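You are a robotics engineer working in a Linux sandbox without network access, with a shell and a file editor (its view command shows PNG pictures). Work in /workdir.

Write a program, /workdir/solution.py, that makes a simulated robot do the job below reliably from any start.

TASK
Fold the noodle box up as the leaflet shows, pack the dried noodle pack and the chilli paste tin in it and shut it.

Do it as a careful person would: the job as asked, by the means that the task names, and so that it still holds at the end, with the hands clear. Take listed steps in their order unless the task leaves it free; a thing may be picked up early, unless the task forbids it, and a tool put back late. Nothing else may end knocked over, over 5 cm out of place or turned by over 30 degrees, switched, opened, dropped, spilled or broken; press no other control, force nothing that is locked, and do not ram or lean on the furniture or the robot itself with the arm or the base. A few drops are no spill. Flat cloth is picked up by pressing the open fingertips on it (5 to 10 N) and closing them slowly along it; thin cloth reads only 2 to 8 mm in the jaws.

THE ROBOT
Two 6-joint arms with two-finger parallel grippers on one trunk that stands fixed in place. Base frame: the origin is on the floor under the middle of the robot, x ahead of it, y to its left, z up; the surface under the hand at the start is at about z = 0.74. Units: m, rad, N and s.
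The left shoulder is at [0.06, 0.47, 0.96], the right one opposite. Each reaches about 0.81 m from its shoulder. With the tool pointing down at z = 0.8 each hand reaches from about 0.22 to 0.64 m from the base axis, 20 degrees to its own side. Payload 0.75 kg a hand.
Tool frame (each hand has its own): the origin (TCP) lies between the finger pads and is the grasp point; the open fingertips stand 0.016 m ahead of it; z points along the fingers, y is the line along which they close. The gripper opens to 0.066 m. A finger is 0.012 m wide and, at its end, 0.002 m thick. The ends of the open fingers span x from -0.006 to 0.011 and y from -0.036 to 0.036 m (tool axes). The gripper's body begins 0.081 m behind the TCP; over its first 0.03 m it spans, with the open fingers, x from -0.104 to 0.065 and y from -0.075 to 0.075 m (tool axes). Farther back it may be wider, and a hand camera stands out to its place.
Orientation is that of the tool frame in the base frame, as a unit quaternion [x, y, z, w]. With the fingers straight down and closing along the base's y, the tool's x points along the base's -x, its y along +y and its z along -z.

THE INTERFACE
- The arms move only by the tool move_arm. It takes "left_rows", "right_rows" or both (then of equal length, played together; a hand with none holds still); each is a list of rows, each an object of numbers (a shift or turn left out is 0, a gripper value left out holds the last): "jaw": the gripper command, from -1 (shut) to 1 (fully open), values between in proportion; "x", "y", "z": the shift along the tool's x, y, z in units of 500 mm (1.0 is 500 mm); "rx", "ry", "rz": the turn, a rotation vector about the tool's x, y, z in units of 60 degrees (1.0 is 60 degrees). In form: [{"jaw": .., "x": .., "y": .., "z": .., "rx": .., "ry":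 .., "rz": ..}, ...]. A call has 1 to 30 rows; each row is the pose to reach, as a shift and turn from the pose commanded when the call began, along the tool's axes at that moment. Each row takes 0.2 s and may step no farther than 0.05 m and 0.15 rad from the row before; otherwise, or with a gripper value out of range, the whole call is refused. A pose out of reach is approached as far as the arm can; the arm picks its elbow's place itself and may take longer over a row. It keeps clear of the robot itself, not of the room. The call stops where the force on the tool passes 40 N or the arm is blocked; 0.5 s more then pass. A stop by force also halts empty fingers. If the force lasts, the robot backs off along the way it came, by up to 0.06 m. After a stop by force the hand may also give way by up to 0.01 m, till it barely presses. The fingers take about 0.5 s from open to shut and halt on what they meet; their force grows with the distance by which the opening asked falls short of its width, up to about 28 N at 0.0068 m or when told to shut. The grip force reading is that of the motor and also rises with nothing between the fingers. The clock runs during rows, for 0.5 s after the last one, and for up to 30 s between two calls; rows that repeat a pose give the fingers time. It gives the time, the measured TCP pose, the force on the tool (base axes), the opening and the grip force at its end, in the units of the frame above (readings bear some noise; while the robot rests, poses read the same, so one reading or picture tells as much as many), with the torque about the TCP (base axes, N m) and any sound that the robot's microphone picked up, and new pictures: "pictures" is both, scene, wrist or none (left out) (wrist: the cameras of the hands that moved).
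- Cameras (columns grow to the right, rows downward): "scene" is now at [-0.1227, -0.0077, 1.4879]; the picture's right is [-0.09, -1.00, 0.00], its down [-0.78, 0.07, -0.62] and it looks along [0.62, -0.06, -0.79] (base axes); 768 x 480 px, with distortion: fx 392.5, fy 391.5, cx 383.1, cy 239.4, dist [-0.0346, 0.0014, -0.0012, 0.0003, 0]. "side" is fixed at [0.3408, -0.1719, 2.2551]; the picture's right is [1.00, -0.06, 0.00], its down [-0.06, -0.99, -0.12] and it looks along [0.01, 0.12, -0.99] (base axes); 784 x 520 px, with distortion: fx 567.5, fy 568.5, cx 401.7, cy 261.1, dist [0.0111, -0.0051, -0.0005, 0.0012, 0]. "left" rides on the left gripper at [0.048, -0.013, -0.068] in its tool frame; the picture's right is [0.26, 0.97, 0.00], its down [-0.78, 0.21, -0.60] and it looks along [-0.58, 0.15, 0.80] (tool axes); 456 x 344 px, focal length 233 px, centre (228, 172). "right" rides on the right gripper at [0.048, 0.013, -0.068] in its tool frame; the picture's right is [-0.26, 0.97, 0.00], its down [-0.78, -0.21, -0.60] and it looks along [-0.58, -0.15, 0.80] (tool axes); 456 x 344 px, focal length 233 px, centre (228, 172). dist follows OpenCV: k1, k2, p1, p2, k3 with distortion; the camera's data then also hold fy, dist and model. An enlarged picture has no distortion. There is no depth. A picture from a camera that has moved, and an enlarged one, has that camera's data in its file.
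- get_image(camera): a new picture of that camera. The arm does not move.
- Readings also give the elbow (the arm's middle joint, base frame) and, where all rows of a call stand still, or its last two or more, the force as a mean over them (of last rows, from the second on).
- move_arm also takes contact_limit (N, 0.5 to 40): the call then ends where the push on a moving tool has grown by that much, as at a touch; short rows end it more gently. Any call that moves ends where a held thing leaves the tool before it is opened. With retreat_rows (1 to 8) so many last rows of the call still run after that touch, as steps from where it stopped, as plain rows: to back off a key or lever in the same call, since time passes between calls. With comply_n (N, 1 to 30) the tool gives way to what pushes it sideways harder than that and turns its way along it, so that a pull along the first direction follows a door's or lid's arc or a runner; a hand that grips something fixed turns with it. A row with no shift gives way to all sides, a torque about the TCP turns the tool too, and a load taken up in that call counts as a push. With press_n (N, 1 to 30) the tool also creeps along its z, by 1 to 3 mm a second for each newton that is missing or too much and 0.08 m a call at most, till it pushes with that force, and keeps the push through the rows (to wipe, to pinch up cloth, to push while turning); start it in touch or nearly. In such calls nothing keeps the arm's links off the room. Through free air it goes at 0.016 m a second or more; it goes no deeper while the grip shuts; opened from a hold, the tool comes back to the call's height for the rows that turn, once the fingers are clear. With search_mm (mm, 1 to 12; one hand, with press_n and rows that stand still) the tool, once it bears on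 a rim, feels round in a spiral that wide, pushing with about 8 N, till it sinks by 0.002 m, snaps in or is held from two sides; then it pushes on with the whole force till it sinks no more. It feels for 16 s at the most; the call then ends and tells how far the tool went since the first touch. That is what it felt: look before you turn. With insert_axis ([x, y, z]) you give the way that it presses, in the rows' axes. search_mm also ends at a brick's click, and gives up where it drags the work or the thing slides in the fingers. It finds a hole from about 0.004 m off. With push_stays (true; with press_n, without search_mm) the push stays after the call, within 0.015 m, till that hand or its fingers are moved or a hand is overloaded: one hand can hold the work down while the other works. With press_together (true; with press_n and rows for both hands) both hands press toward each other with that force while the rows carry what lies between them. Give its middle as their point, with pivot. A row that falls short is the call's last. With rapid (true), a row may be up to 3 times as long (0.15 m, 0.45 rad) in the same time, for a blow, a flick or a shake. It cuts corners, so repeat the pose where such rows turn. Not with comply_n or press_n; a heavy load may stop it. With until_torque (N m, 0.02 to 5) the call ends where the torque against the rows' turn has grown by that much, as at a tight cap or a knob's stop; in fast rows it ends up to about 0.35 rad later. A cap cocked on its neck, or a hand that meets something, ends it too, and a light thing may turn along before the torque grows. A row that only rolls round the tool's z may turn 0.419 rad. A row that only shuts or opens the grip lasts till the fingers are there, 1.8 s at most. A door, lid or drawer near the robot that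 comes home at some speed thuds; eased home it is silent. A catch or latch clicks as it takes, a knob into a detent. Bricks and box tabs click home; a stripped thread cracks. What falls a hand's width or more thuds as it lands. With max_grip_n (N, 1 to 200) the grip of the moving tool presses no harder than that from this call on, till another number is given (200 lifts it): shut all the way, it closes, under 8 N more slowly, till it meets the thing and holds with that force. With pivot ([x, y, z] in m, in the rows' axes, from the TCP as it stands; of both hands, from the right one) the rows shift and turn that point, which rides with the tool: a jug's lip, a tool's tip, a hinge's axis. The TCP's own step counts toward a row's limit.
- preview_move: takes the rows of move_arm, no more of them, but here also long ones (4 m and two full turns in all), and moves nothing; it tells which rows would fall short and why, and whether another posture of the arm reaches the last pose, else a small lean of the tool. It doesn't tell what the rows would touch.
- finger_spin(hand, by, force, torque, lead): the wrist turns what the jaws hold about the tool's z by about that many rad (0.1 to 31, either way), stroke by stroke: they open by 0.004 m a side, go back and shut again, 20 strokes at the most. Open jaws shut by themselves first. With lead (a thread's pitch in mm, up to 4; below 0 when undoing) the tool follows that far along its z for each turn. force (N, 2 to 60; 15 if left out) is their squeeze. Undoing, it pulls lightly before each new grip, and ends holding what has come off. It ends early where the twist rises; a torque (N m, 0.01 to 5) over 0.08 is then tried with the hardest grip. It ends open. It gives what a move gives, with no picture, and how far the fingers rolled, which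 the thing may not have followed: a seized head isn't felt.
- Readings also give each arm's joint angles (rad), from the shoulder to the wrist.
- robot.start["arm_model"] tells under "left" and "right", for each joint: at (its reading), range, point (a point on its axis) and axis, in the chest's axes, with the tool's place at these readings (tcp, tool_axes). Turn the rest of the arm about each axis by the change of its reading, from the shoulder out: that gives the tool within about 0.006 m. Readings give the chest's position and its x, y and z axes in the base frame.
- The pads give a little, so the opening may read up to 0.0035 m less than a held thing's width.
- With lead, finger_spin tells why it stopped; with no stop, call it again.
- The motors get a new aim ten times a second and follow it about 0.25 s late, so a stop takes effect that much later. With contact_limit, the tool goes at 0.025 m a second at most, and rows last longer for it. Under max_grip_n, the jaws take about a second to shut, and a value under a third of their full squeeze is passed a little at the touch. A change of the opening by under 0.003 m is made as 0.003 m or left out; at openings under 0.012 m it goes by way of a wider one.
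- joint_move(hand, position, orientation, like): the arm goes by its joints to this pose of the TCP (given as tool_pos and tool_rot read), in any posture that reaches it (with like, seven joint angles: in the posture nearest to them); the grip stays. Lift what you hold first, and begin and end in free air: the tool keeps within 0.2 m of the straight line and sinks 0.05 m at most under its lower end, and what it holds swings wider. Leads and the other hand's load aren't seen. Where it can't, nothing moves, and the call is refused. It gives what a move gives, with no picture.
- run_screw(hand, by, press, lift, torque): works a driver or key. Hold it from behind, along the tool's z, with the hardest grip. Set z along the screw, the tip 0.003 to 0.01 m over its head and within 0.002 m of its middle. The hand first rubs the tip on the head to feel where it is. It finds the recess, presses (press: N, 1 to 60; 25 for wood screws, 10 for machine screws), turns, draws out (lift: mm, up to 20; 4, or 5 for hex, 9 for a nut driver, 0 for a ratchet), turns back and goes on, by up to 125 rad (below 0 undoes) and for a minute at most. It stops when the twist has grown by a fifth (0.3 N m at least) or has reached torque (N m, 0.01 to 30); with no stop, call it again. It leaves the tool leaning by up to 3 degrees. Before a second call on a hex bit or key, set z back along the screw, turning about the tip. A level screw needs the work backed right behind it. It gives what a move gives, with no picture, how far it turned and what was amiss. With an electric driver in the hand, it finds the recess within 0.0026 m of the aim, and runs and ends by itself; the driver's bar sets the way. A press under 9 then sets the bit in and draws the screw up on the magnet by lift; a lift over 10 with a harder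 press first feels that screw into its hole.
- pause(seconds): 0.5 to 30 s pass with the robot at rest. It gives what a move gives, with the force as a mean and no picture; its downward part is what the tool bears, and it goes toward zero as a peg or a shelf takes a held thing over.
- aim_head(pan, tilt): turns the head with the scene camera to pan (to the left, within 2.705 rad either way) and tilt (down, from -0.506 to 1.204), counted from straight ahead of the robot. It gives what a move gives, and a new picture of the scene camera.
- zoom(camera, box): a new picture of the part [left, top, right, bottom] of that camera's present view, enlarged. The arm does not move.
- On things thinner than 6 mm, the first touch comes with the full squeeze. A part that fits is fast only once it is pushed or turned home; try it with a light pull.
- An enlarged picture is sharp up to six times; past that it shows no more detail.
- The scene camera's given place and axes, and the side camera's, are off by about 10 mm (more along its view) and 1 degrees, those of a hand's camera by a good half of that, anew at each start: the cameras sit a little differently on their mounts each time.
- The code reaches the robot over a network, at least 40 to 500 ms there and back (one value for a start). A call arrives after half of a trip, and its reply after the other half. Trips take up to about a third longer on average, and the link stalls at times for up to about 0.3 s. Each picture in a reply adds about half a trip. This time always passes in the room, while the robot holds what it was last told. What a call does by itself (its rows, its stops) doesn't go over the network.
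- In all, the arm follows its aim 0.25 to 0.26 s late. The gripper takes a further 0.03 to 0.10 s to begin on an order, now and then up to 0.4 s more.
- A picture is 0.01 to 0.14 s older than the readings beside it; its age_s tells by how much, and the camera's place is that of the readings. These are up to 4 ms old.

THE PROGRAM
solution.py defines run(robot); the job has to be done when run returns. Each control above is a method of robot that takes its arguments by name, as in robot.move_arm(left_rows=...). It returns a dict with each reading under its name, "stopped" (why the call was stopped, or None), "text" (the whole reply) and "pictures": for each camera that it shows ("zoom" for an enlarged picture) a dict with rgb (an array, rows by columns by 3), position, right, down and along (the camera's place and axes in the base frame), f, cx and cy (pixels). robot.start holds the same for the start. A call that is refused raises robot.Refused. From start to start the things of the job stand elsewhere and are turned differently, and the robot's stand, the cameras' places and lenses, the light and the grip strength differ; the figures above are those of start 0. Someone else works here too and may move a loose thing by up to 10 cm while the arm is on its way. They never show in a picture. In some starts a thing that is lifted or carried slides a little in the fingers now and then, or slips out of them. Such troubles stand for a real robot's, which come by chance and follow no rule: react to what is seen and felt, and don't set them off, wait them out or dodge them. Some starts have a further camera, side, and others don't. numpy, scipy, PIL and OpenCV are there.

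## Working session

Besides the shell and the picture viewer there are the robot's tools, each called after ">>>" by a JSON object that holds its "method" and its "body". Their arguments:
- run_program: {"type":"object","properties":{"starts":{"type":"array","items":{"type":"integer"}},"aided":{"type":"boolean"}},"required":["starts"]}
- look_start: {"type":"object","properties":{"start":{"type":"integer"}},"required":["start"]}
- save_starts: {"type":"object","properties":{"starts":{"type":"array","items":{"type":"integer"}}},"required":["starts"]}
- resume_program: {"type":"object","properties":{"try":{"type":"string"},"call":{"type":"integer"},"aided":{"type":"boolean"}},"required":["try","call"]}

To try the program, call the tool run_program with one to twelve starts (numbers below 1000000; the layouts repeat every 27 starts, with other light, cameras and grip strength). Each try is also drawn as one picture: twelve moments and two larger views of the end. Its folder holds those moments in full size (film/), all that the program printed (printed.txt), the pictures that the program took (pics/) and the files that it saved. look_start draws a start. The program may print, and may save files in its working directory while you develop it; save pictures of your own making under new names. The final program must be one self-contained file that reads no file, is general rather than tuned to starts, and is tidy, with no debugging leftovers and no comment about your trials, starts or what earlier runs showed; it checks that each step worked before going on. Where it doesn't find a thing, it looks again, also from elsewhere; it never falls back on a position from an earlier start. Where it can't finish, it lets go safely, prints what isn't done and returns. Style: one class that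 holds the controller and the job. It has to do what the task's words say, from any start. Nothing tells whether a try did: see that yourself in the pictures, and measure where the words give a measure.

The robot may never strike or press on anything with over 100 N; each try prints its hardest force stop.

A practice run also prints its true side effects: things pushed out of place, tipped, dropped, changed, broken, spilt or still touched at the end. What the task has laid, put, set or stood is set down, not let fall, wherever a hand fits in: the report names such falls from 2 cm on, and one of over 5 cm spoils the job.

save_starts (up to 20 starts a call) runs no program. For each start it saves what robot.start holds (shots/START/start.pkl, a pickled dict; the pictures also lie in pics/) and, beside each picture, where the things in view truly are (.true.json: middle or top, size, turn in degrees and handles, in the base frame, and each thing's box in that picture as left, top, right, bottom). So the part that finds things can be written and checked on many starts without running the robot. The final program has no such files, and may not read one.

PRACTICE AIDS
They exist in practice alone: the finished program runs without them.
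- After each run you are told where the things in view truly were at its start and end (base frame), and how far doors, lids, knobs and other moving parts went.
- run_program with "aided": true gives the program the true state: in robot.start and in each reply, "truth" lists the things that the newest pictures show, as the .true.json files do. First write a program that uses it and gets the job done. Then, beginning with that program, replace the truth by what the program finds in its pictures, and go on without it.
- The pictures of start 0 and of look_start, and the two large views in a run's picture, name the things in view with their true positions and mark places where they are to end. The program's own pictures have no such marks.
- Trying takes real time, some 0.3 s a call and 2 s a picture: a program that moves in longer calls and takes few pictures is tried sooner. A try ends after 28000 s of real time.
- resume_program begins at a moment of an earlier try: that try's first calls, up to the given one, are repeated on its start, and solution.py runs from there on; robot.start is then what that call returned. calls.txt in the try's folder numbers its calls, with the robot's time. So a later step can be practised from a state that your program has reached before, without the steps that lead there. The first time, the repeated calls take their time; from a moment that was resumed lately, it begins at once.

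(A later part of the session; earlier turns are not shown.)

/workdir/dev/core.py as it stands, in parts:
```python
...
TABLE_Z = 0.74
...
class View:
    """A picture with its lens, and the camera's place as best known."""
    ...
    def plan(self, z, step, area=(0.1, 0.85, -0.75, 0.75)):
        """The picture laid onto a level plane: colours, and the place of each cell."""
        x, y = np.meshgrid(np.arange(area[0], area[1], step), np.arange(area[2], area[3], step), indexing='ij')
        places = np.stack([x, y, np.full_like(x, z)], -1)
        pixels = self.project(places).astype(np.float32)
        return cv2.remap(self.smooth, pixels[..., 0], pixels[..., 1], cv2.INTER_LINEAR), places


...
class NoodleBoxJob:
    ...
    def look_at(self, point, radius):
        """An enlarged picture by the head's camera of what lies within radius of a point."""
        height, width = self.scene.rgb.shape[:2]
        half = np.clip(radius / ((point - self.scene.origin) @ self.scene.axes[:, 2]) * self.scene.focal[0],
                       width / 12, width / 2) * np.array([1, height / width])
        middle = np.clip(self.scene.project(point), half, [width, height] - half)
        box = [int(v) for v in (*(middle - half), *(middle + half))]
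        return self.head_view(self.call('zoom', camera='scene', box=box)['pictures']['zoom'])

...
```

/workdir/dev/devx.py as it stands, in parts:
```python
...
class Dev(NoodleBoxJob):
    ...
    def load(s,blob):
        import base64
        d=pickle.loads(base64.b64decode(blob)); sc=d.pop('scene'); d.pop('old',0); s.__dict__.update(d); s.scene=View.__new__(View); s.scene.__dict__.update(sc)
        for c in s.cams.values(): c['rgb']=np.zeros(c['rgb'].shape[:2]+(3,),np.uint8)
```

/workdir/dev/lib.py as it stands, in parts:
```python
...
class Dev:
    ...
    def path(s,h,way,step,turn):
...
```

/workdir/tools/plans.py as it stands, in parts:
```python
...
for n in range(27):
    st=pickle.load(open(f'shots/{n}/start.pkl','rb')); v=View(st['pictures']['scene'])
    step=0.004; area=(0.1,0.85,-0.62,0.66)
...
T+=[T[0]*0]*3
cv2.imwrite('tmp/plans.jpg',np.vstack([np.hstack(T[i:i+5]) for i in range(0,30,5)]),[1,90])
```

>>> {"method": "resume_program", "body": {"try": "048_start6", "call": 189, "aided": true}}

```text
start 6: the program ran to its end; ended at 618 s after 16 calls; force stops 0; side effects: noodle box lid is still touched; picture: runs/049_start6/film.png
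truly, at the start (base frame, m): noodle box middle [0.42, -0.045, 0.741], turned 170.0 degrees; dried noodle pack middle [0.367, 0.402, 0.749], turned 80.0 degrees; noodle box inside top [0.419, -0.047, 0.742], turned 170.0 degrees; chilli paste tin middle [0.459, -0.44, 0.748], turned -48.0 degrees; noodle box right front ear middle [0.314, 0.061, 0.741], turned to -0.0 degrees (shut 90.0, open 0.0); noodle box lid middle [0.389, -0.226, 0.741], turned to 0.0 degrees (shut 90.0, open 0.0); noodle box front wall middle [0.435, 0.046, 0.741], turned to -0.0 degrees (shut 90.0, open 0.0); noodle box wall top middle [0.441, 0.081, 0.741], turned to -0.0 degrees (shut 90.0, open 0.0); noodle box inner wall middle [0.447, 0.115, 0.741], turned to -0.0 degrees (shut 90.0, open 0.0); noodle box right side middle [0.299, -0.024, 0.741], turned to 0.0 degrees (shut 90.0, open 0.0); noodle box lid tongue middle [0.377, -0.296, 0.741], turned to 0.0 degrees (shut 90.0, open 0.0); noodle box back wall middle [0.404, -0.137, 0.741], turned to -0.0 degrees (shut 90.0, open 0.0); noodle box right back ear middle [0.28, -0.097, 0.741], turned to 0.0 degrees (shut 90.0, open 0.0); noodle box left back ear middle [0.535, -0.14, 0.741], turned to 0.0 degrees (shut 90.0, open 0.0); noodle box left front ear middle [0.554, 0.02, 0.741], turned to -0.0 degrees (shut 90.0, open 0.0); noodle box left side middle [0.54, -0.065, 0.741], turned to 0.0 degrees (shut 90.0, open 0.0)
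truly, at the end (base frame, m): noodle box middle [0.418, 0.01, 0.848], turned 178.0 degrees; dried noodle pack middle [0.416, -0.017, 0.857], turned -3.0 degrees; noodle box inside top [0.418, 0.008, 0.849], turned 178.0 degrees; chilli paste tin middle [0.39, 0.034, 0.859], turned -49.0 degrees; noodle box lid middle [0.418, 0.004, 0.914], turned to 89.1 degrees (shut 90.0, open 0.0); noodle box wall top middle [0.42, 0.065, 0.914], turned to 90.3 degrees (shut 90.0, open 0.0); noodle box lid tongue middle [0.42, 0.065, 0.906], turned to 81.7 degrees (shut 90.0, open 0.0); noodle box inner wall middle [0.42, 0.062, 0.883], turned to 90.0 degrees (shut 90.0, open 0.0); noodle box front wall middle [0.421, 0.07, 0.883], turned to 89.3 degrees (shut 90.0, open 0.0); noodle box left front ear middle [0.484, 0.065, 0.883], turned to 89.6 degrees (shut 90.0, open 0.0); noodle box right front ear middle [0.357, 0.07, 0.882], turned to 89.6 degrees (shut 90.0, open 0.0); noodle box back wall middle [0.416, -0.052, 0.877], turned to 89.8 degrees (shut 90.0, open 0.0); noodle box left side middle [0.509, 0.005, 0.88], turned to 89.5 degrees (shut 90.0, open 0.0); noodle box right side middle [0.327, 0.013, 0.879], turned to 89.4 degrees (shut 90.0, open 0.0); noodle box left back ear middle [0.491, -0.054, 0.884], turned to 89.2 degrees (shut 90.0, open 0.0); noodle box right back ear middle [0.34, -0.047, 0.883], turned to 89.2 degrees (shut 90.0, open 0.0)
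truly, parts that move: noodle box right front ear turns from 90 (shut) to 0 (open) degrees: -0 at the start, -0 to 89.6 on the way, 89.6 at the end; noodle box lid turns from 90 (shut) to 0 (open) degrees: 0 at the start, 0 to 89.8 on the way, 89.1 at the end; noodle box front wall turns from 90 (shut) to 0 (open) degrees: -0 at the start, -0 to 89.3 on the way, 89.3 at the end; noodle box wall top turns from 90 (shut) to 0 (open) degrees: -0 at the start, -0 to 90.6 on the way, 90.3 at the end; noodle box inner wall turns from 90 (shut) to 0 (open) degrees: -0 at the start, -0 to 90.5 on the way, 90 at the end; noodle box right side turns from 90 (shut) to 0 (open) degrees: 0 at the start, 0 to 89.4 on the way, 89.4 at the end; noodle box lid tongue turns from 90 (shut) to 0 (open) degrees: 0 at the start, 0 to 85.4 on the way, 81.7 at the end; noodle box back wall turns from 90 (shut) to 0 (open) degrees: -0 at the start, -0 to 90.5 on the way, 89.8 at the end
[190] tip -60.4 78.6 slot -58.5 (90.4 71.1 85.4) l -11.1 -69.7 58.0 |box -1 1 -0.9 S-=90 S+=89 F-=90 F+=90 B-=90 B+=90 FW=89 WT=91 IW=90 BW=90 LID=71 TG=85 F 14 3
[191] tip -60.4 46.3 slot -58.6 (90.4 86.4 83.7) r -2.0 -18.8 75.6 |box -0 2 -1.0 LID=86 TG=84 F 7 9
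[193] 0 tip -60.9 46.4 slot -59.3 (90.4 86.4 82.6) r -1.4 -38.4 72.4 |box -1 -2 -0.3  F 14 6
[194]    rel tip -60.9 46.2 slot -59.3 (90.4 86.5 82.6) r 1.4 -34.4 77.1 |box 0 -2 -0.3  F 10 10
[195] 2 tip -60.7 44.7 slot -59.2 (90.5 87.1 82.6) r -0.9 -37.6 71.4 |box 0 -2 -0.3 B-=92 F 9 10
[196]    rel tip -60.7 44.7 slot -59.0 (90.4 87.2 82.5) r 1.8 -33.5 78.2 |box 0 -2 -0.3 TG=82 F 9 12
[197] 4 tip -60.0 39.5 slot -58.2 (90.4 89.7 81.7) r 0.7 -35.8 67.0 |box 0 -2 -0.3 LID=90 F 7 9
[198]    rel tip -60.0 39.5 slot -58.2 (90.4 89.7 81.7) r 2.0 -34.2 79.4 |box 0 -2 -0.3  F 8 13
[199] 6 tip -60.0 39.5 slot -58.2 (90.4 89.7 81.7) r 1.3 -35.2 66.0 |box 0 -2 -0.3  F 6 11
[200]    rel tip -60.0 39.5 slot -58.2 (90.4 89.7 81.7) r 2.5 -33.1 73.5 |box 4 -4 -0.9 tilt 4 B-=90 F 6 14
[201] 8 tip -60.0 39.2 slot -58.2 (90.4 89.8 81.7) r 1.9 -34.5 66.0 |box 2 -8 -0.9  F 6 14
[202]    rel tip -60.0 39.7 slot -58.2 (90.3 89.7 81.7) r 1.0 -34.5 73.3 |box 4 -11 -1.9 tilt 3  F 5 13
[204]    rel tip -59.9 41.8 slot -58.0 (89.9 89.1 81.7) r 1.3 -34.7 176.4 |box 2 -11 -1.6 tilt 3  F 2 5
SAVED shut call 205
```

```bash
cd /workdir; cat > tmp/c.py <<'E'
import json,glob,sys,pickle; sys.path.insert(0,'dev')
from core import *
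out=[]
for n in range(27):
    T={}
    for f in glob.glob(f'shots/{n}/pics/*.true.json'):
        t=json.load(open(f))
        for x in (t if isinstance(t,list) else t.get('things',t)): T[x['name']]=x
    b,p,t=T['noodle box'],T.get('dried noodle pack',{}),T.get('chilli paste tin',{})
    other=[(k,v.get('centre')) for k,v in T.items() if 'noodle' not in k and 'tin' not in k]
    print(n,b['centre'][:2],int(b['yaw']),'pack',p.get('centre'),p.get('yaw'),p.get('tilt'),'tin',t.get('centre'),t.get('tilt'),other or '')
    st=pickle.load(open(f'shots/{n}/start.pkl','rb')); v=View(st['pictures']['scene'])
    c,pl=v.plan(TABLE_Z,0.005,(0.1,0.85,-0.7,0.7)); im=np.ascontiguousarray((255*(np.clip(c,0,255)[::-1,::-1,::-1]/255)**.8).astype(np.uint8))
    for x in (0.3,0.4,0.5,0.6): cv2.line(im,(0,int((0.85-x)/.005)),(8,int((0.85-x)/.005)),(0,0,255),1)
    for y in (-0.44,0.44): cv2.circle(im,(int((0.7-y)/.005),int((0.85-.42)/.005)),3,(255,0,0),-1)
    cv2.putText(im,str(n),(12,14),0,0.5,(0,255,255),1); out.append(im)
out+= [out[0]*0]*3
cv2.imwrite('tmp/plans.jpg',np.vstack([np.hstack(out[i:i+5]) for i in range(0,30,5)]),[1,90])
E
python3 tmp/c.py
```

```text
0 [0.349, 0.09] 15 pack [0.297, 0.449, 0.749] -4.0 0 tin [0.341, -0.455, 0.748] 0 
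1 [0.412, 0.05] 160 pack [0.449, 0.437, 0.749] -53.0 0 tin [0.337, -0.212, 0.75] 4 
2 [0.383, -0.01] -25 pack [0.356, 0.412, 0.749] 54.0 0 tin [0.579, -0.218, 0.748] 0 
3 [0.339, 0.032] -146 pack [0.392, 0.463, 0.749] -123.0 0 tin [0.333, -0.255, 0.748] 0 
4 [0.421, 0.048] 146 pack [0.385, 0.323, 0.749] -3.0 0 tin [0.517, -0.334, 0.748] 0 
5 [0.371, -0.018] -40 pack [0.432, 0.34, 0.749] 49.0 0 tin [0.279, -0.37, 0.748] 0 [('leaflet', [0.742, -0.118, 0.873])]
6 [0.42, -0.045] 170 pack [0.367, 0.402, 0.749] 80.0 0 tin [0.459, -0.44, 0.748] 0 
7 [0.375, -0.042] -171 pack [0.363, 0.346, 0.749] 82.0 0 tin [0.397, -0.331, 0.75] 2 
8 [0.436, 0.047] 173 pack [0.568, 0.292, 0.749] -54.0 0 tin [0.317, -0.319, 0.748] 0 
9 [0.455, 0.039] 180 pack [0.473, 0.302, 0.749] -168.0 0 tin [0.54, -0.267, 0.748] 0 
10 [0.377, 0.103] -179 pack [0.547, 0.346, 0.749] -39.0 0 tin [0.409, -0.337, 0.748] 0 
11 [0.37, 0.105] -155 pack [0.365, 0.444, 0.749] -118.0 0 tin [0.518, -0.339, 0.748] 0 
12 [0.439, 0.017] 155 pack [0.506, 0.382, 0.749] 132.0 0 tin [0.406, -0.31, 0.748] 0 
13 [0.374, -0.02] 148 pack [0.47, 0.297, 0.749] 125.0 0 tin [0.509, -0.357, 0.748] 0 
14 [0.347, 0.141] 150 pack [0.36, 0.545, 0.749] 88.0 0 tin [0.506, -0.306, 0.748] 0 
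15 [0.423, 0.042] -169 pack [0.34, 0.369, 0.749] -112.0 0 tin [0.322, -0.342, 0.748] 0 
16 [0.449, -0.014] -177 pack [0.525, 0.363, 0.749] -138.0 0 tin [0.473, -0.365, 0.748] 0 
17 [0.35, 0.146] -164 pack [0.437, 0.378, 0.749] -57.0 0 tin [0.345, -0.393, 0.748] 0 
18 [0.447, 0.017] -170 pack [0.453, 0.313, 0.749] -78.0 0 tin [0.535, -0.357, 0.748] 0 
19 [0.406, 0.007] 165 pack [0.49, 0.358, 0.749] 123.0 0 tin [0.467, -0.406, 0.748] 0 
20 [0.443, 0.11] 158 pack [0.518, 0.465, 0.749] 162.0 0 tin [0.445, -0.302, 0.748] 0 
21 [0.478, 0.015] 175 pack [0.516, 0.361, 0.749] -13.0 0 tin [0.478, -0.355, 0.748] 0 
22 [0.35, 0.145] -28 pack [0.299, 0.369, 0.749] -98.0 0 tin [0.358, -0.347, 0.748] 0 
23 [0.397, 0.004] 155 pack [0.367, 0.331, 0.749] 38.0 0 tin [0.418, -0.346, 0.748] 0 
24 [0.428, -0.071] 169 pack [0.372, 0.369, 0.749] -28.0 0 tin [0.507, -0.313, 0.748] 0 
25 [0.381, 0.05] -159 pack [0.229, 0.396, 0.749] -84.0 0 tin [0.366, -0.386, 0.748] 0 
26 [0.449, 0.093] -3 pack [0.44, 0.448, 0.749] 81.0 0 tin [0.441, -0.31, 0.748] 0 
```

View /workdir/tmp/plans.jpg

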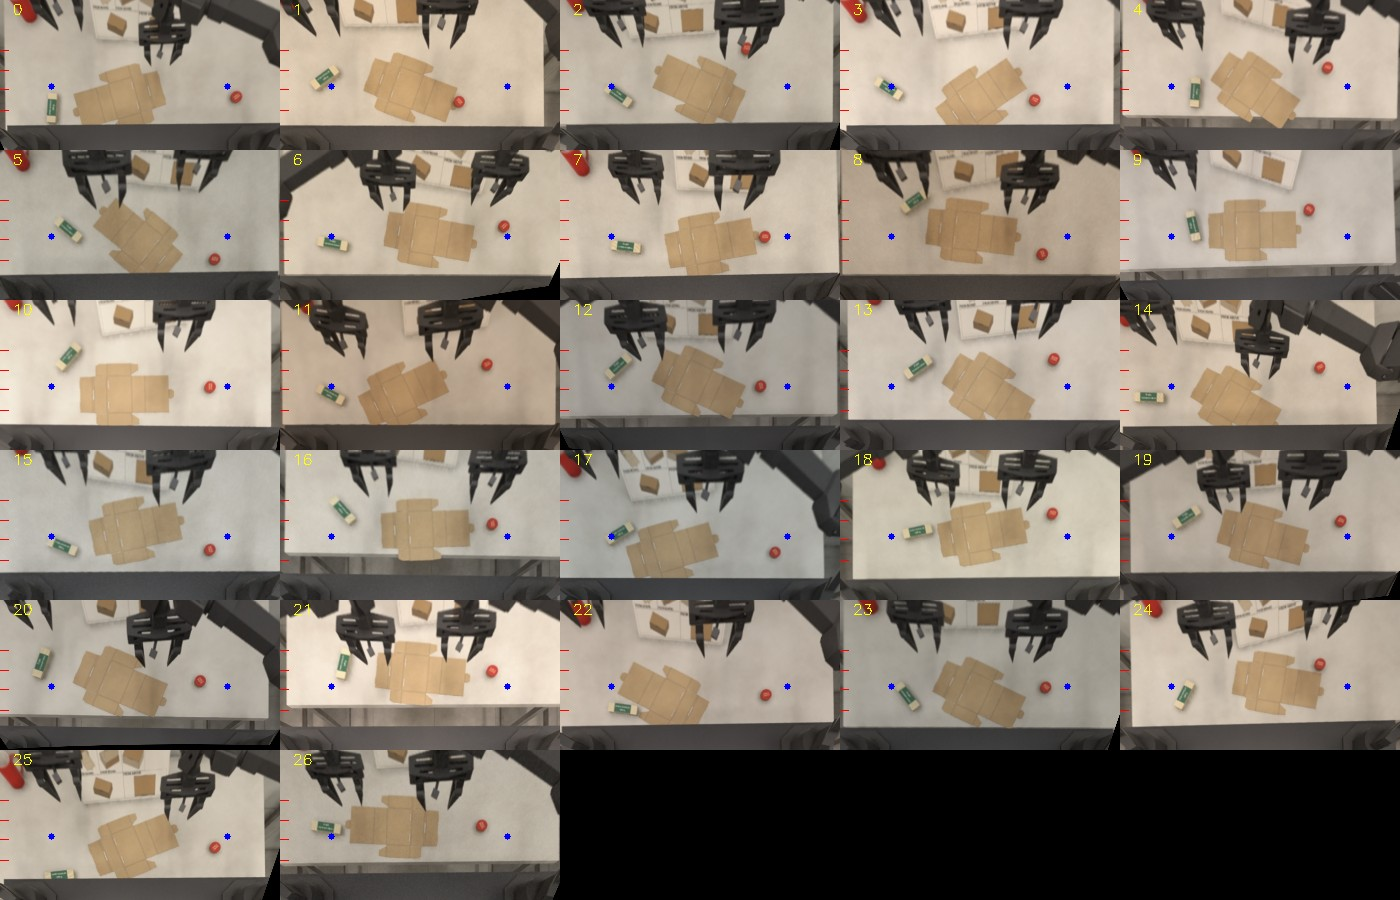

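```bash
cd /workdir && ls && wc -l dev/*.py tools/* && cat dev/core.py
```

```text
__pycache__
dev
pics
runs
shots
solution.py
start0
tmp
tools
  501 dev/core.py
   77 dev/devx.py
  311 dev/fold.py
   73 dev/geo.py
   27 dev/kin.py
  113 dev/lib.py
    9 tools/an1.py
   21 tools/an2.py
   26 tools/cal.py
   48 tools/dry.py
   17 tools/geo.py
   19 tools/gripview.py
    5 tools/mk.sh
   20 tools/ov.py
   24 tools/plans.py
   46 tools/pnp.py
   15 tools/rect.py
   15 tools/sheet.py
    8 tools/t_search.py
 1375 total
import re

import cv2
import numpy as np
from scipy.ndimage import map_coordinates
from scipy.optimize import least_squares
from scipy.spatial.transform import Rotation

DEG = np.pi / 180
MM = 0.001
UP = np.array([0.0, 0.0, 1.0])
TABLE_Z = 0.74
HANDS = ('left', 'right')
SIDE = {'left': 1, 'right': -1}
OPEN = 66.0                                   # mm between the open fingers
LIFT_LEAD = 19.0                              # mm that the soft arm aims beyond a flap's edge

# ---------------------------------------------------------------- the arms
TIP = np.array([0.0025, 0.0, 0.016])          # fingertips in the tool frame
WRIST_TO_TIP = TIP + [0.0, 0.0, 0.1997]
UPPER_ARM, FOREARM = np.hypot(0.06, 0.3), 0.3
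STIFFNESS = np.array([46.0, 260.0, 230.0, 12.0, 60.0, 10.0])        # N m / rad
FRICTION = np.array([1.4, 13.0, 8.0, 3.5, 4.0, 3.5]) * 1e-3         # rad of dead band
SAG = np.array([0.0, 0.040, 0.020, 0.06, 0.035, 0.0])               # rad per metre of lever


def rot(axis, angle):
    """Rotation matrix about a unit axis."""
    x, y, z = axis
    k = np.array([[0, -z, y], [z, 0, -x], [-y, x, 0]], float)
    return np.eye(3) + np.sin(angle) * k + (1 - np.cos(angle)) * k @ k


def rot_x(angle):
    return rot((1, 0, 0), angle)


def rot_y(angle):
    return rot((0, 1, 0), angle)


def rot_z(angle):
    return rot((0, 0, 1), angle)


def from_vector(vector):
    angle = np.linalg.norm(vector)
    return rot(np.asarray(vector) / angle, angle) if angle > 1e-12 else np.eye(3)


def to_vector(matrix):
    return Rotation.from_matrix(matrix).as_rotvec()


def unit(vector):
    vector = np.asarray(vector, float)
    return vector / np.linalg.norm(vector, axis=-1, keepdims=True)


def wrap(angle):
    return (angle + np.pi) % (2 * np.pi) - np.pi


def attitude(heading, tilt, spin):
    """Tool pointing down, leant by tilt so that it points toward heading; its -x faces spin (degrees)."""
    across = (np.sin(heading * DEG), -np.cos(heading * DEG), 0)
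    return rot(across, tilt * DEG) @ rot_z(spin * DEG) @ np.diag([-1.0, 1.0, -1.0])


def shoulder(hand):
    return np.array([0.06, 0.47 * SIDE[hand], 0.96])


def forward(hand, q):
    """Fingertip position, tool axes and position Jacobian at these joint angles."""
    m = -SIDE[hand]
    waist = rot_z(m * q[0])
    upper = waist @ rot_y(q[1])
    elbow = shoulder(hand) + upper @ [0.06, 0, 0.3]
    fore = upper @ rot_y(q[2] - np.pi / 2)
    wrist = elbow + fore[:, 0] * FOREARM
    rolled = fore @ rot_x(m * q[3])
    bent = rolled @ rot_y(q[4])
    axes = bent @ rot_x(m * q[5]) @ rot_y(np.pi / 2)
    tip = wrist + axes @ WRIST_TO_TIP
    joints = np.array([m * UP, waist[:, 1], waist[:, 1], m * fore[:, 0], rolled[:, 1], m * bent[:, 0]])
    points = np.array([shoulder(hand), shoulder(hand), elbow, wrist, wrist, wrist])
    return tip, axes, np.cross(joints, tip - points).T


def inverse(hand, tip, axes):
    """Joint angles (elbow up, wrist bent down) for a fingertip pose, and the stretch of the arm."""
    m = -SIDE[hand]
    d = tip - axes @ WRIST_TO_TIP - shoulder(hand)
    out, stretch = np.hypot(d[0], d[1]), np.linalg.norm(d)
    heading = np.arctan2(d[1], d[0])
    cosine = (UPPER_ARM ** 2 + stretch ** 2 - FOREARM ** 2) / (2 * UPPER_ARM * stretch)
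    rise = np.arctan2(d[2], out) + np.arccos(np.clip(cosine, -1, 1))
    lean = np.arctan2(0.3, 0.06) - rise
    pitch = -np.arctan2(d[2] - UPPER_ARM * np.sin(rise), out - UPPER_ARM * np.cos(rise))
    w = (rot_z(heading) @ rot_y(pitch)).T @ axes @ rot_y(-np.pi / 2)
    return np.array([m * heading, lean, pitch - lean + np.pi / 2, m * np.arctan2(w[1, 0], -w[2, 0]),
                     np.arccos(np.clip(w[0, 0], -1, 1)), m * np.arctan2(w[0, 1], w[0, 2])]), stretch


# ---------------------------------------------------------------- the blank (mm; x across, y toward the lid)
def mirrored(half):
    return half + [(-x, y) for x, y in half[::-1]]


def flipped(outline):
    return [(-x, y) for x, y in outline[::-1]]


SIDE_WALL = [(91, -58.8), (153, -58.8), (153, 58.8), (91, 58.8)]
FRONT_EAR = [(93.5, -114), (141.5, -114), (151.5, -94.5), (151.5, -58.8), (93.5, -58.8)]
BACK_EAR = [(97.5, 58.8), (151, 58.8), (147, 94.5), (120.5, 94.5)]
# name: parent, a point of the crease, the crease's axis, outline (anticlockwise)
PANELS = {
    'floor': (None, None, None, mirrored([(91, -61.2), (91, 61.2)])),
    'side+': ('floor', (91, 0), (0, -1, 0), SIDE_WALL),
    'side-': ('floor', (-91, 0), (0, 1, 0), flipped(SIDE_WALL)),
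    'front ear+': ('side+', (0, -58.8), (-1, 0, 0), FRONT_EAR),
    'front ear-': ('side-', (0, -58.8), (-1, 0, 0), flipped(FRONT_EAR)),
    'back ear+': ('side+', (0, 58.8), (1, 0, 0), BACK_EAR),
    'back ear-': ('side-', (0, 58.8), (1, 0, 0), flipped(BACK_EAR)),
    'front': ('floor', (0, -61.2), (-1, 0, 0), mirrored([(91, -123.3), (91, -61.2)])),
    'top': ('front', (0, -123.3), (-1, 0, 0), mirrored([(89, -131.2), (89, -123.3)])),
    'inner': ('top', (0, -131.2), (-1, 0, 0), mirrored([(85.5, -191.7), (89, -131.2)])),
    'back': ('floor', (0, 61.2), (1, 0, 0), mirrored([(91, 61.2), (91, 125.4)])),
    'lid': ('back', (0, 125.4), (1, 0, 0), mirrored([(91, 125.4), (91, 242.5)])),
    'tongue': ('lid', (0, 242.5), (1, 0, 0), mirrored([(22, 242.5), (22, 256.5), (14, 268.3)])),
}
OUTLINE = mirrored([(33, -191.7), (34, -194), (66, -194), (67, -191.7), (85.5, -191.7), (89, -131.2), (89, -123.3),
                    (91, -123.3), (91, -114), (141.5, -114), (151.5, -94.5), (151.5, -58.8), (153, -58.8), (153, 58.8),
                    (151, 58.8), (147, 94.5), (120.5, 94.5), (97.5, 58.8), (91, 58.8), (91, 242.5), (22, 242.5),
                    (22, 256.5), (14, 268.3)])
SLOTS = [[(x0, y0), (x0, y1), (x1, y1), (x1, y0)]
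         for x0, x1, y0, y1 in ((32, 69, -55.7, -51.7), (-69, -32, -55.7, -51.7), (-25, 25, -130, -124.7))]
CARD = 2 * MM


def edge_samples(outlines, spacing=5):
    """Points (m) along the edges of outlines, and the normals that point away from the card."""
    points, normals = [], []
    for outline in outlines:
        corners = np.array(outline, float)
        for a, b in zip(corners, np.roll(corners, -1, axis=0)):
            length = np.linalg.norm(b - a)
            if length > 10:
                along = (b - a) / length
                for s in np.linspace(3, length - 3, max(2, int(length / spacing))):
                    points.append([*(a + along * s) * MM, 0])
                    normals.append([along[1], -along[0], 0])
    return np.array(points), np.array(normals)


FLAT_POINTS, FLAT_NORMALS = edge_samples([OUTLINE] + SLOTS)


class View:
    """A picture with its lens, and the camera's place as best known."""

    def __init__(self, picture):
        self.rgb = picture['rgb']
        self.origin = np.array(picture['position'], float)
        u, _, v = np.linalg.svd(np.array([picture['right'], picture['down'], picture['along']], float).T)
        self.axes = u @ v
        self.focal = np.array([picture['f'], picture.get('fy', picture['f'])])
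        self.centre = np.array([picture['cx'], picture['cy']]) - 0.5
        self.dist = picture.get('dist')
        self.smooth = cv2.GaussianBlur(self.rgb.astype(np.float32), (0, 0), 0.8)

    def project(self, points, origin=None, axes=None):
        d = (points - (self.origin if origin is None else origin)) @ (self.axes if axes is None else axes)
        xy = d[..., :2] / np.maximum(d[..., 2:], 1e-3)
        if self.dist is not None:
            k1, k2, p1, p2, k3 = self.dist
            x, y = xy[..., 0], xy[..., 1]
            r2 = np.minimum(x * x + y * y, 3.0)
            gain = 1 + r2 * (k1 + r2 * (k2 + r2 * k3))
            xy = np.stack([x * gain + 2 * p1 * x * y + p2 * (r2 + 2 * x * x),
                           y * gain + p1 * (r2 + 2 * y * y) + 2 * p2 * x * y], -1)
        return xy * self.focal + self.centre

    def sample(self, image, pixels, outside=0.0, order=1):
        return map_coordinates(image, [pixels[..., 1], pixels[..., 0]], order=order, cval=outside)

    def warmth(self):
        """How much redder than blue each pixel is: high on card, low on the table."""
        return (self.smooth[..., 0] - self.smooth[..., 2]) / (self.smooth.sum(-1) + 20)

    def hidden(self):
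        """Where the robot's own dark parts are."""
        value = self.smooth.max(-1)
        dark = (value < 0.5 * np.percentile(value, 85)) & (self.warmth() < 0.14)
        return cv2.dilate(cv2.morphologyEx(dark.astype(np.uint8), cv2.MORPH_OPEN, np.ones((3, 3))), np.ones((7, 7)))

    def plan(self, z, step, area=(0.1, 0.85, -0.75, 0.75)):
        """The picture laid onto a level plane: colours, and the place of each cell."""
        x, y = np.meshgrid(np.arange(area[0], area[1], step), np.arange(area[2], area[3], step), indexing='ij')
        places = np.stack([x, y, np.full_like(x, z)], -1)
        pixels = self.project(places).astype(np.float32)
        return cv2.remap(self.smooth, pixels[..., 0], pixels[..., 1], cv2.INTER_LINEAR), places


class Unfinished(Exception):
    """A step of the job could not be done."""


class NoodleBoxJob:
    def __init__(self, robot):
        self.robot = robot
        self.reading = robot.start
        self.offset = {h: np.zeros(6) for h in HANDS}
        self.mount = {h: np.zeros(6) for h in HANDS}
        self.head_error = np.zeros(6)
        self.scene = None
        self.aim, self.sent, self.slack, self.push = {}, {}, {}, {}
        self.jaw = {h: 1.0 for h in HANDS}
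        for hand in HANDS:
            self.take_over(hand)
        self.box = np.zeros(3)
        self.mirror = 1
        self.front_hand, self.back_hand = HANDS

    # ------------------------------------------------------------ moving
    def read_pose(self, hand):
        axes = Rotation.from_quat(self.reading[hand + '_tool_rot']).as_matrix()
        return np.array(self.reading[hand + '_tool_pos']) + axes @ TIP, axes

    def joints(self, hand):
        return inverse(hand, *self.read_pose(hand))[0]

    def pose(self, hand):
        """Where the fingertips truly are."""
        return forward(hand, self.joints(hand) + self.offset[hand])[:2]

    def take_over(self, hand):
        """Starts from where the hand is; at rest the robot holds it there against its weight."""
        self.aim[hand], self.slack[hand], self.push[hand] = self.pose(hand), np.zeros(6), np.zeros(3)
        self.sent[hand] = self.command_for(hand, *self.aim[hand], np.zeros(3))

    def call(self, control, **arguments):
        reply = getattr(self.robot, control)(**arguments)
        if 'left_tool_pos' in reply:
            self.reading = reply
        return reply

    def command_for(self, hand, tip, axes, push, ease=1.0):
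        """The pose to command so that the soft, rubbing arm comes to this pose and pushes with this force.

        With ease below 1 a joint takes up only that share of its dead band in one row."""
        q = inverse(hand, tip, axes)[0]
        jacobian = forward(hand, q)[2]
        moved = 10 * (q - inverse(hand, *self.aim[hand])[0]) + 2 * jacobian.T @ (push - self.push[hand]) / STIFFNESS
        moved = np.clip(moved, -2 * ease * FRICTION, 2 * ease * FRICTION)
        self.slack[hand] = np.clip(self.slack[hand] + moved, -FRICTION, FRICTION)
        self.aim[hand], self.push[hand] = (tip, axes), push
        lead = self.slack[hand] + SAG * jacobian[2] + jacobian.T @ push / STIFFNESS
        return forward(hand, q - self.offset[hand] + lead)[:2]

    def rows_along(self, hand, way, step, turn):
        """Splits waypoints (dicts of at, axes, jaw, push, rows, ease) into steps of one row each."""
        (tip, axes), push, steps = self.aim[hand], self.push[hand], []
        for point in way:
            to_tip, to_axes = np.array(point.get('at', tip), float), point.get('axes', axes)
            to_push = np.array(point.get('push', push), float)
            roll = inverse(hand, to_tip, to_axes)[0][5] - inverse(hand, tip, axes)[0][5]
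            roll *= -SIDE[hand] * (abs(roll) > 1.5)          # a long roll goes the way that the wrist allows
            swing = to_vector(axes.T @ to_axes @ rot_z(-roll))
            count = int(np.ceil(max(np.linalg.norm(to_tip - tip) / step, np.linalg.norm(swing + roll * UP) / turn,
                                    point.get('rows', 1)) - 1e-6))
            for s in np.arange(1, count + 1) / count:
                steps.append((point.get('jaw'), tip + (to_tip - tip) * s, axes @ from_vector(swing * s) @ rot_z(roll * s),
                              push + (to_push - push) * s, point.get('ease', 1.0)))
            tip, axes, push = to_tip, to_axes, to_push
        return steps

    def move(self, ways, step=0.03, turn=0.11, carrying=False, **options):
        """Plays waypoints for one or both hands; returns whether the move ran to its end.

        Card that shifts between the fingers may end a call as a lost load would; the move then goes on."""
        steps = {h: self.rows_along(h, way, step, turn) for h, way in ways.items()}
        goals = []
        for i in range(max(len(own) for own in steps.values())):
            goals.append({})
            for hand, own in steps.items():
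                jaw, *pose = own[min(i, len(own) - 1)]
                self.jaw[hand] = self.jaw[hand] if jaw is None else jaw
                goals[-1][hand] = (*self.command_for(hand, *pose), self.jaw[hand])
        for _ in range(5):
            why, goals = self.play(goals, options)
            if not why:
                return True
            if carrying or 'left the tool' not in why:
                break
            idle = {h: (*self.sent[h], self.jaw[h]) for h in HANDS if h not in goals[0]}
            goals = [{**idle, **goal} for goal in [goals[0]] + goals]
            for hand in HANDS:
                tip, axes = self.read_pose(hand)
                q = inverse(hand, tip, axes)[0]
                self.sent[hand] = forward(hand, q + SAG * forward(hand, q)[2][2])[:2]
        for hand in HANDS:
            self.take_over(hand)
        return False

    def play(self, goals, options):
        """Sends commanded poses as rows that keep to the step limits; returns why it stopped, and the poses left."""
        poses, last = [], self.sent
        for goal in goals:
            swing = {h: to_vector(last[h][1].T @ goal[h][1]) for h in goal}
            parts = int(np.ceil(max(max(np.linalg.norm(goal[h][0] - last[h][0]) / 0.046,
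                                        np.linalg.norm(swing[h]) / 0.145, 1) for h in goal)))
            poses += [{h: (last[h][0] + (goal[h][0] - last[h][0]) * s, last[h][1] @ from_vector(swing[h] * s), goal[h][2])
                       for h in goal} for s in np.arange(1, parts + 1) / parts]
            last = goal
        for first in range(0, len(poses), 30):
            rows = {h + '_rows': self.rows_for(h, [pose[h] for pose in poses[first:first + 30]]) for h in poses[0]}
            reply = self.call('move_arm', **rows, **options)
            if reply['stopped']:
                row = re.search(r'stopped in row (\d+)', reply['text'])
                return reply['text'], poses[min(first + (int(row[1]) - 1 if row else 29), len(poses) - 1):]
        return None, []

    def rows_for(self, hand, poses):
        start, start_axes = self.sent[hand]
        rows = []
        for tip, axes, jaw in poses:
            shift = start_axes.T @ ((tip - axes @ TIP) - (start - start_axes @ TIP)) / 0.5
            turn = to_vector(start_axes.T @ axes) / (60 * DEG)
            rows.append(dict(zip(('x', 'y', 'z', 'rx', 'ry', 'rz', 'jaw'), map(float, (*shift, *turn, jaw)))))
        self.sent[hand] = poses[-1][:2]
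        return rows

    def jump(self, hand, tip, axes):
        """Goes to a pose in free air by the joints, which also fixes the arm's posture and commanded pose."""
        tip, axes = self.sent[hand] = self.command_for(hand, np.array(tip, float), axes, np.zeros(3))
        like = np.insert(inverse(hand, tip, axes)[0], 2, 0.0)
        self.call('joint_move', hand=hand, position=(tip - axes @ TIP).tolist(),
                  orientation=Rotation.from_matrix(axes).as_quat().tolist(), like=like.tolist())

    def park_pose(self, hand):
        return np.array([0.33, 0.42 * SIDE[hand], 1.0]), attitude(0, 0, -10 * SIDE[hand])

    # ------------------------------------------------------------ looking
    def frame(self, box=None):
        """The box's axes; its x is mirrored where need be, so that it points toward the robot."""
        return rot_z((self.box if box is None else box)[2]) * [self.mirror, 1, 1]

    def at(self, x, y, z=0.0, box=None):
        """A point given in mm in the box's frame (z from the table), in the base frame."""
        box = self.box if box is None else box
        return np.array([box[0], box[1], TABLE_Z]) + self.frame(box) @ np.array([x, y, z]) * MM

    def local(self, point):
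        return self.frame().T @ (point - self.at(0, 0)) / MM

    def tool(self, spin, toward_x=0.0, toward_y=0.0):
        """A tool attitude in the box's frame: pointing down, leant toward x and y, its -x facing spin (degrees)."""
        roll, pitch = rot_y(-toward_x * DEG), rot_x(toward_y * DEG)
        lean = pitch @ roll if abs(np.sin(spin * DEG)) < 0.7 else roll @ pitch
        return self.frame() @ lean @ attitude(0, 0, spin) * [1, self.mirror, 1]

    def head_view(self, picture):
        view = View(picture)
        view.told = view.origin, view.axes
        view.origin, view.axes = self.head_place(view, self.head_error)
        return view

    @staticmethod
    def head_place(view, error):
        return view.told[0] + error[:3], from_vector(error[3:]) @ view.told[1]

    def look_at(self, point, radius):
        """An enlarged picture by the head's camera of what lies within radius of a point."""
        height, width = self.scene.rgb.shape[:2]
        half = np.clip(radius / ((point - self.scene.origin) @ self.scene.axes[:, 2]) * self.scene.focal[0],
                       width / 12, width / 2) * np.array([1, height / width])
        middle = np.clip(self.scene.project(point), half, [width, height] - half)
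        box = [int(v) for v in (*(middle - half), *(middle + half))]
        return self.head_view(self.call('zoom', camera='scene', box=box)['pictures']['zoom'])

    def hand_view(self, hand, picture):
        view = View(picture)
        tip, axes = self.read_pose(hand)
        view.hand, view.joints = hand, self.joints(hand)
        view.told = axes.T @ (view.origin - tip), axes.T @ view.axes
        view.origin, view.axes = self.hand_place(view, self.offset[hand], self.mount[hand])
        return view

    @staticmethod
    def hand_place(view, offset, mount):
        tip, axes, _ = forward(view.hand, view.joints + offset)
        return tip + axes @ (view.told[0] + mount[:3]), axes @ from_vector(mount[3:]) @ view.told[1]

    @staticmethod
    def search_blank(view):
        """The place and turn at which the flat blank's shape best matches the card-coloured area, and the match."""
        step = 0.005
        colours, places = view.plan(TABLE_Z, step)
        value = colours.max(-1)
        warmth = (colours[..., 0] - colours[..., 2]) / (colours.sum(-1) + 20)
        lit = value > 0.5 * np.percentile(value, 80)
        middle = lit & (np.abs(places[..., 1]) < 0.5) & (places[..., 0] < 0.6)
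        evidence = np.clip((warmth - np.percentile(warmth[middle], 25) - 0.07) / 0.04, -1, 1) * lit
        best = (-1.0, None)
        for yaw in np.arange(0, 360, 4) * DEG:
            shape = np.zeros((131, 131), np.uint8)
            corners = np.array(OUTLINE) * MM @ rot_z(yaw)[:2, :2].T / step + 65
            cv2.fillPoly(shape, [np.round(corners[:, ::-1] * 16).astype(np.int32)], 1, shift=4)
            kernel = 2.0 * shape - cv2.dilate(shape, np.ones((11, 11)))
            match = cv2.filter2D(evidence.astype(np.float32), -1, kernel / np.abs(kernel).sum(),
                                 borderType=cv2.BORDER_CONSTANT)
            cell = np.unravel_index(match.argmax(), match.shape)
            if match[cell] > best[0]:
                best = (match[cell], np.array([*places[cell][:2], yaw]))
        return best[1], best[0]

    def match_flat(self, view, reach):
        """Finds the flat blank's edges in a view whose place may be off; returns edge points (box frame), pixels, normals."""
        turn, middle = rot_z(self.box[2]), self.at(0, 0)
        facing = (((view.origin - middle) @ turn - FLAT_POINTS) * FLAT_NORMALS).sum(1) > 0
        own = FLAT_POINTS + np.outer(~facing, UP) * CARD
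        points, along = own @ turn.T + middle, np.cross(UP, FLAT_NORMALS) @ turn.T
        warmth, hidden = view.warmth(), view.hidden()

        def seen(error, these):
            return view.project(these, view.origin + error[:3], from_vector(error[3:]) @ view.axes)

        error = np.zeros(6)
        for radius in np.maximum(reach * np.array([1, 0.8, 0.6, 0.4, 0.25, 0.15, 0.1, 0.0]), 3):
            pixels = seen(error, points)
            tangent = seen(error, points + along * MM) - pixels
            normal = unit(np.stack([-tangent[:, 1], tangent[:, 0]], 1) + 1e-9)
            shifts = np.arange(-radius, radius + 0.1, 0.25 if radius < 5 else 0.5)
            line = pixels[:, None] + shifts[:, None] * normal[:, None]
            fall = view.sample(warmth, line - 0.7 * normal[:, None]) - view.sample(warmth, line + 0.7 * normal[:, None])
            fall[view.sample(hidden, line, 1, 0) > 0] = 0
            good = fall.max(1) > 0.015
            if good.sum() < 30:
                return None
            found = (pixels + shifts[fall.argmax(1)][:, None] * normal)[good]

            def misses(e):
                return ((seen(e, points[good]) - found) * normal[good]).sum(1)

            error = least_squares(lambda e: np.r_[misses(e), e[:3] / 0.02, e[3:] / 0.1], error, loss='cauchy',
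                                  f_scale=max(radius / 5, 0.7), max_nfev=15).x
        close = np.abs(misses(error)) < 1.5
        if close.sum() < 60 or close.mean() < 0.7:
            return None
        return own[good][close], found[close], normal[good][close]

    def fit_calibration(self, matches):
        """Fits the blank's place, the joints' zero errors and the cameras' mounts to all edges seen."""
        spread = np.r_[[0.03, 0.03, 0.1], [0.012] * 3, [0.02] * 3, np.tile([0.04] * 6 + [0.007] * 3 + [0.012] * 3, 2)]
        start = np.r_[self.box, np.zeros(30)]

        def split(scaled):
            v = start + scaled * spread
            return v[:3], v[3:9], {'left': v[9:15], 'right': v[21:27]}, {'left': v[15:21], 'right': v[27:33]}

        def misses(scaled):
            box, head, offset, mount = split(scaled)
            out = [scaled]
            for view, (own, found, normal) in matches:
                hand = getattr(view, 'hand', None)
                place = self.hand_place(view, offset[hand], mount[hand]) if hand else self.head_place(view, head)
                pixels = view.project(own @ rot_z(box[2]).T + [box[0], box[1], TABLE_Z], *place)
                out.append(((pixels - found) * normal).sum(1) / (2.0 if hand else 1.0))
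            return np.concatenate(out)

        fit = least_squares(misses, np.zeros(33), max_nfev=20)
        self.box, self.head_error, self.offset, self.mount = split(fit.x)
        self.scene.origin, self.scene.axes = self.head_place(self.scene, self.head_error)
        for hand in HANDS:
            self.aim[hand] = self.pose(hand)
        return 2 * np.std(fit.fun[33:])

    def calibrate(self):
        for hand in HANDS:
            self.jump(hand, *self.park_pose(hand))
        self.scene = self.head_view(self.call('aim_head', pan=0.0, tilt=0.95)['pictures']['scene'])
        self.box, match = self.search_blank(self.scene)
        view = self.look_at(self.at(0, 37), 0.3)
        matches = [(view, self.match_flat(view, 20))]
        middle = self.at(0, 30)
        middle[0] = max(middle[0], 0.42)
        for ahead, aside, height, heading, tilt, spin in (
                (-0.10, 0.16, 0.17, -54, 12, -54), (-0.08, 0.15, 0.13, -54, 25, -110), (-0.03, 0.16, 0.14, -60, 12, 0),
                (-0.10, 0.14, 0.12, -15, 25, -20), (-0.04, 0.14, 0.14, -100, 25, -75), (-0.08, 0.16, 0.15, -60, 20, -140)):
            self.move({h: [dict(at=middle + [ahead, aside * SIDE[h], height], jaw=1,
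                                axes=attitude(heading * SIDE[h], tilt, spin * SIDE[h])), dict(rows=3)]
                       for h in HANDS}, pictures='wrist')
            for hand in HANDS:
                view = self.hand_view(hand, self.reading['pictures'][hand])
                matches.append((view, self.match_flat(view, 30)))
        print('match', match, [m and len(m[0]) for _, m in matches])
        rms = self.fit_calibration([m for m in matches if m[1]])
        print('rms', rms, self.box, self.head_error, self.offset, self.mount)
```

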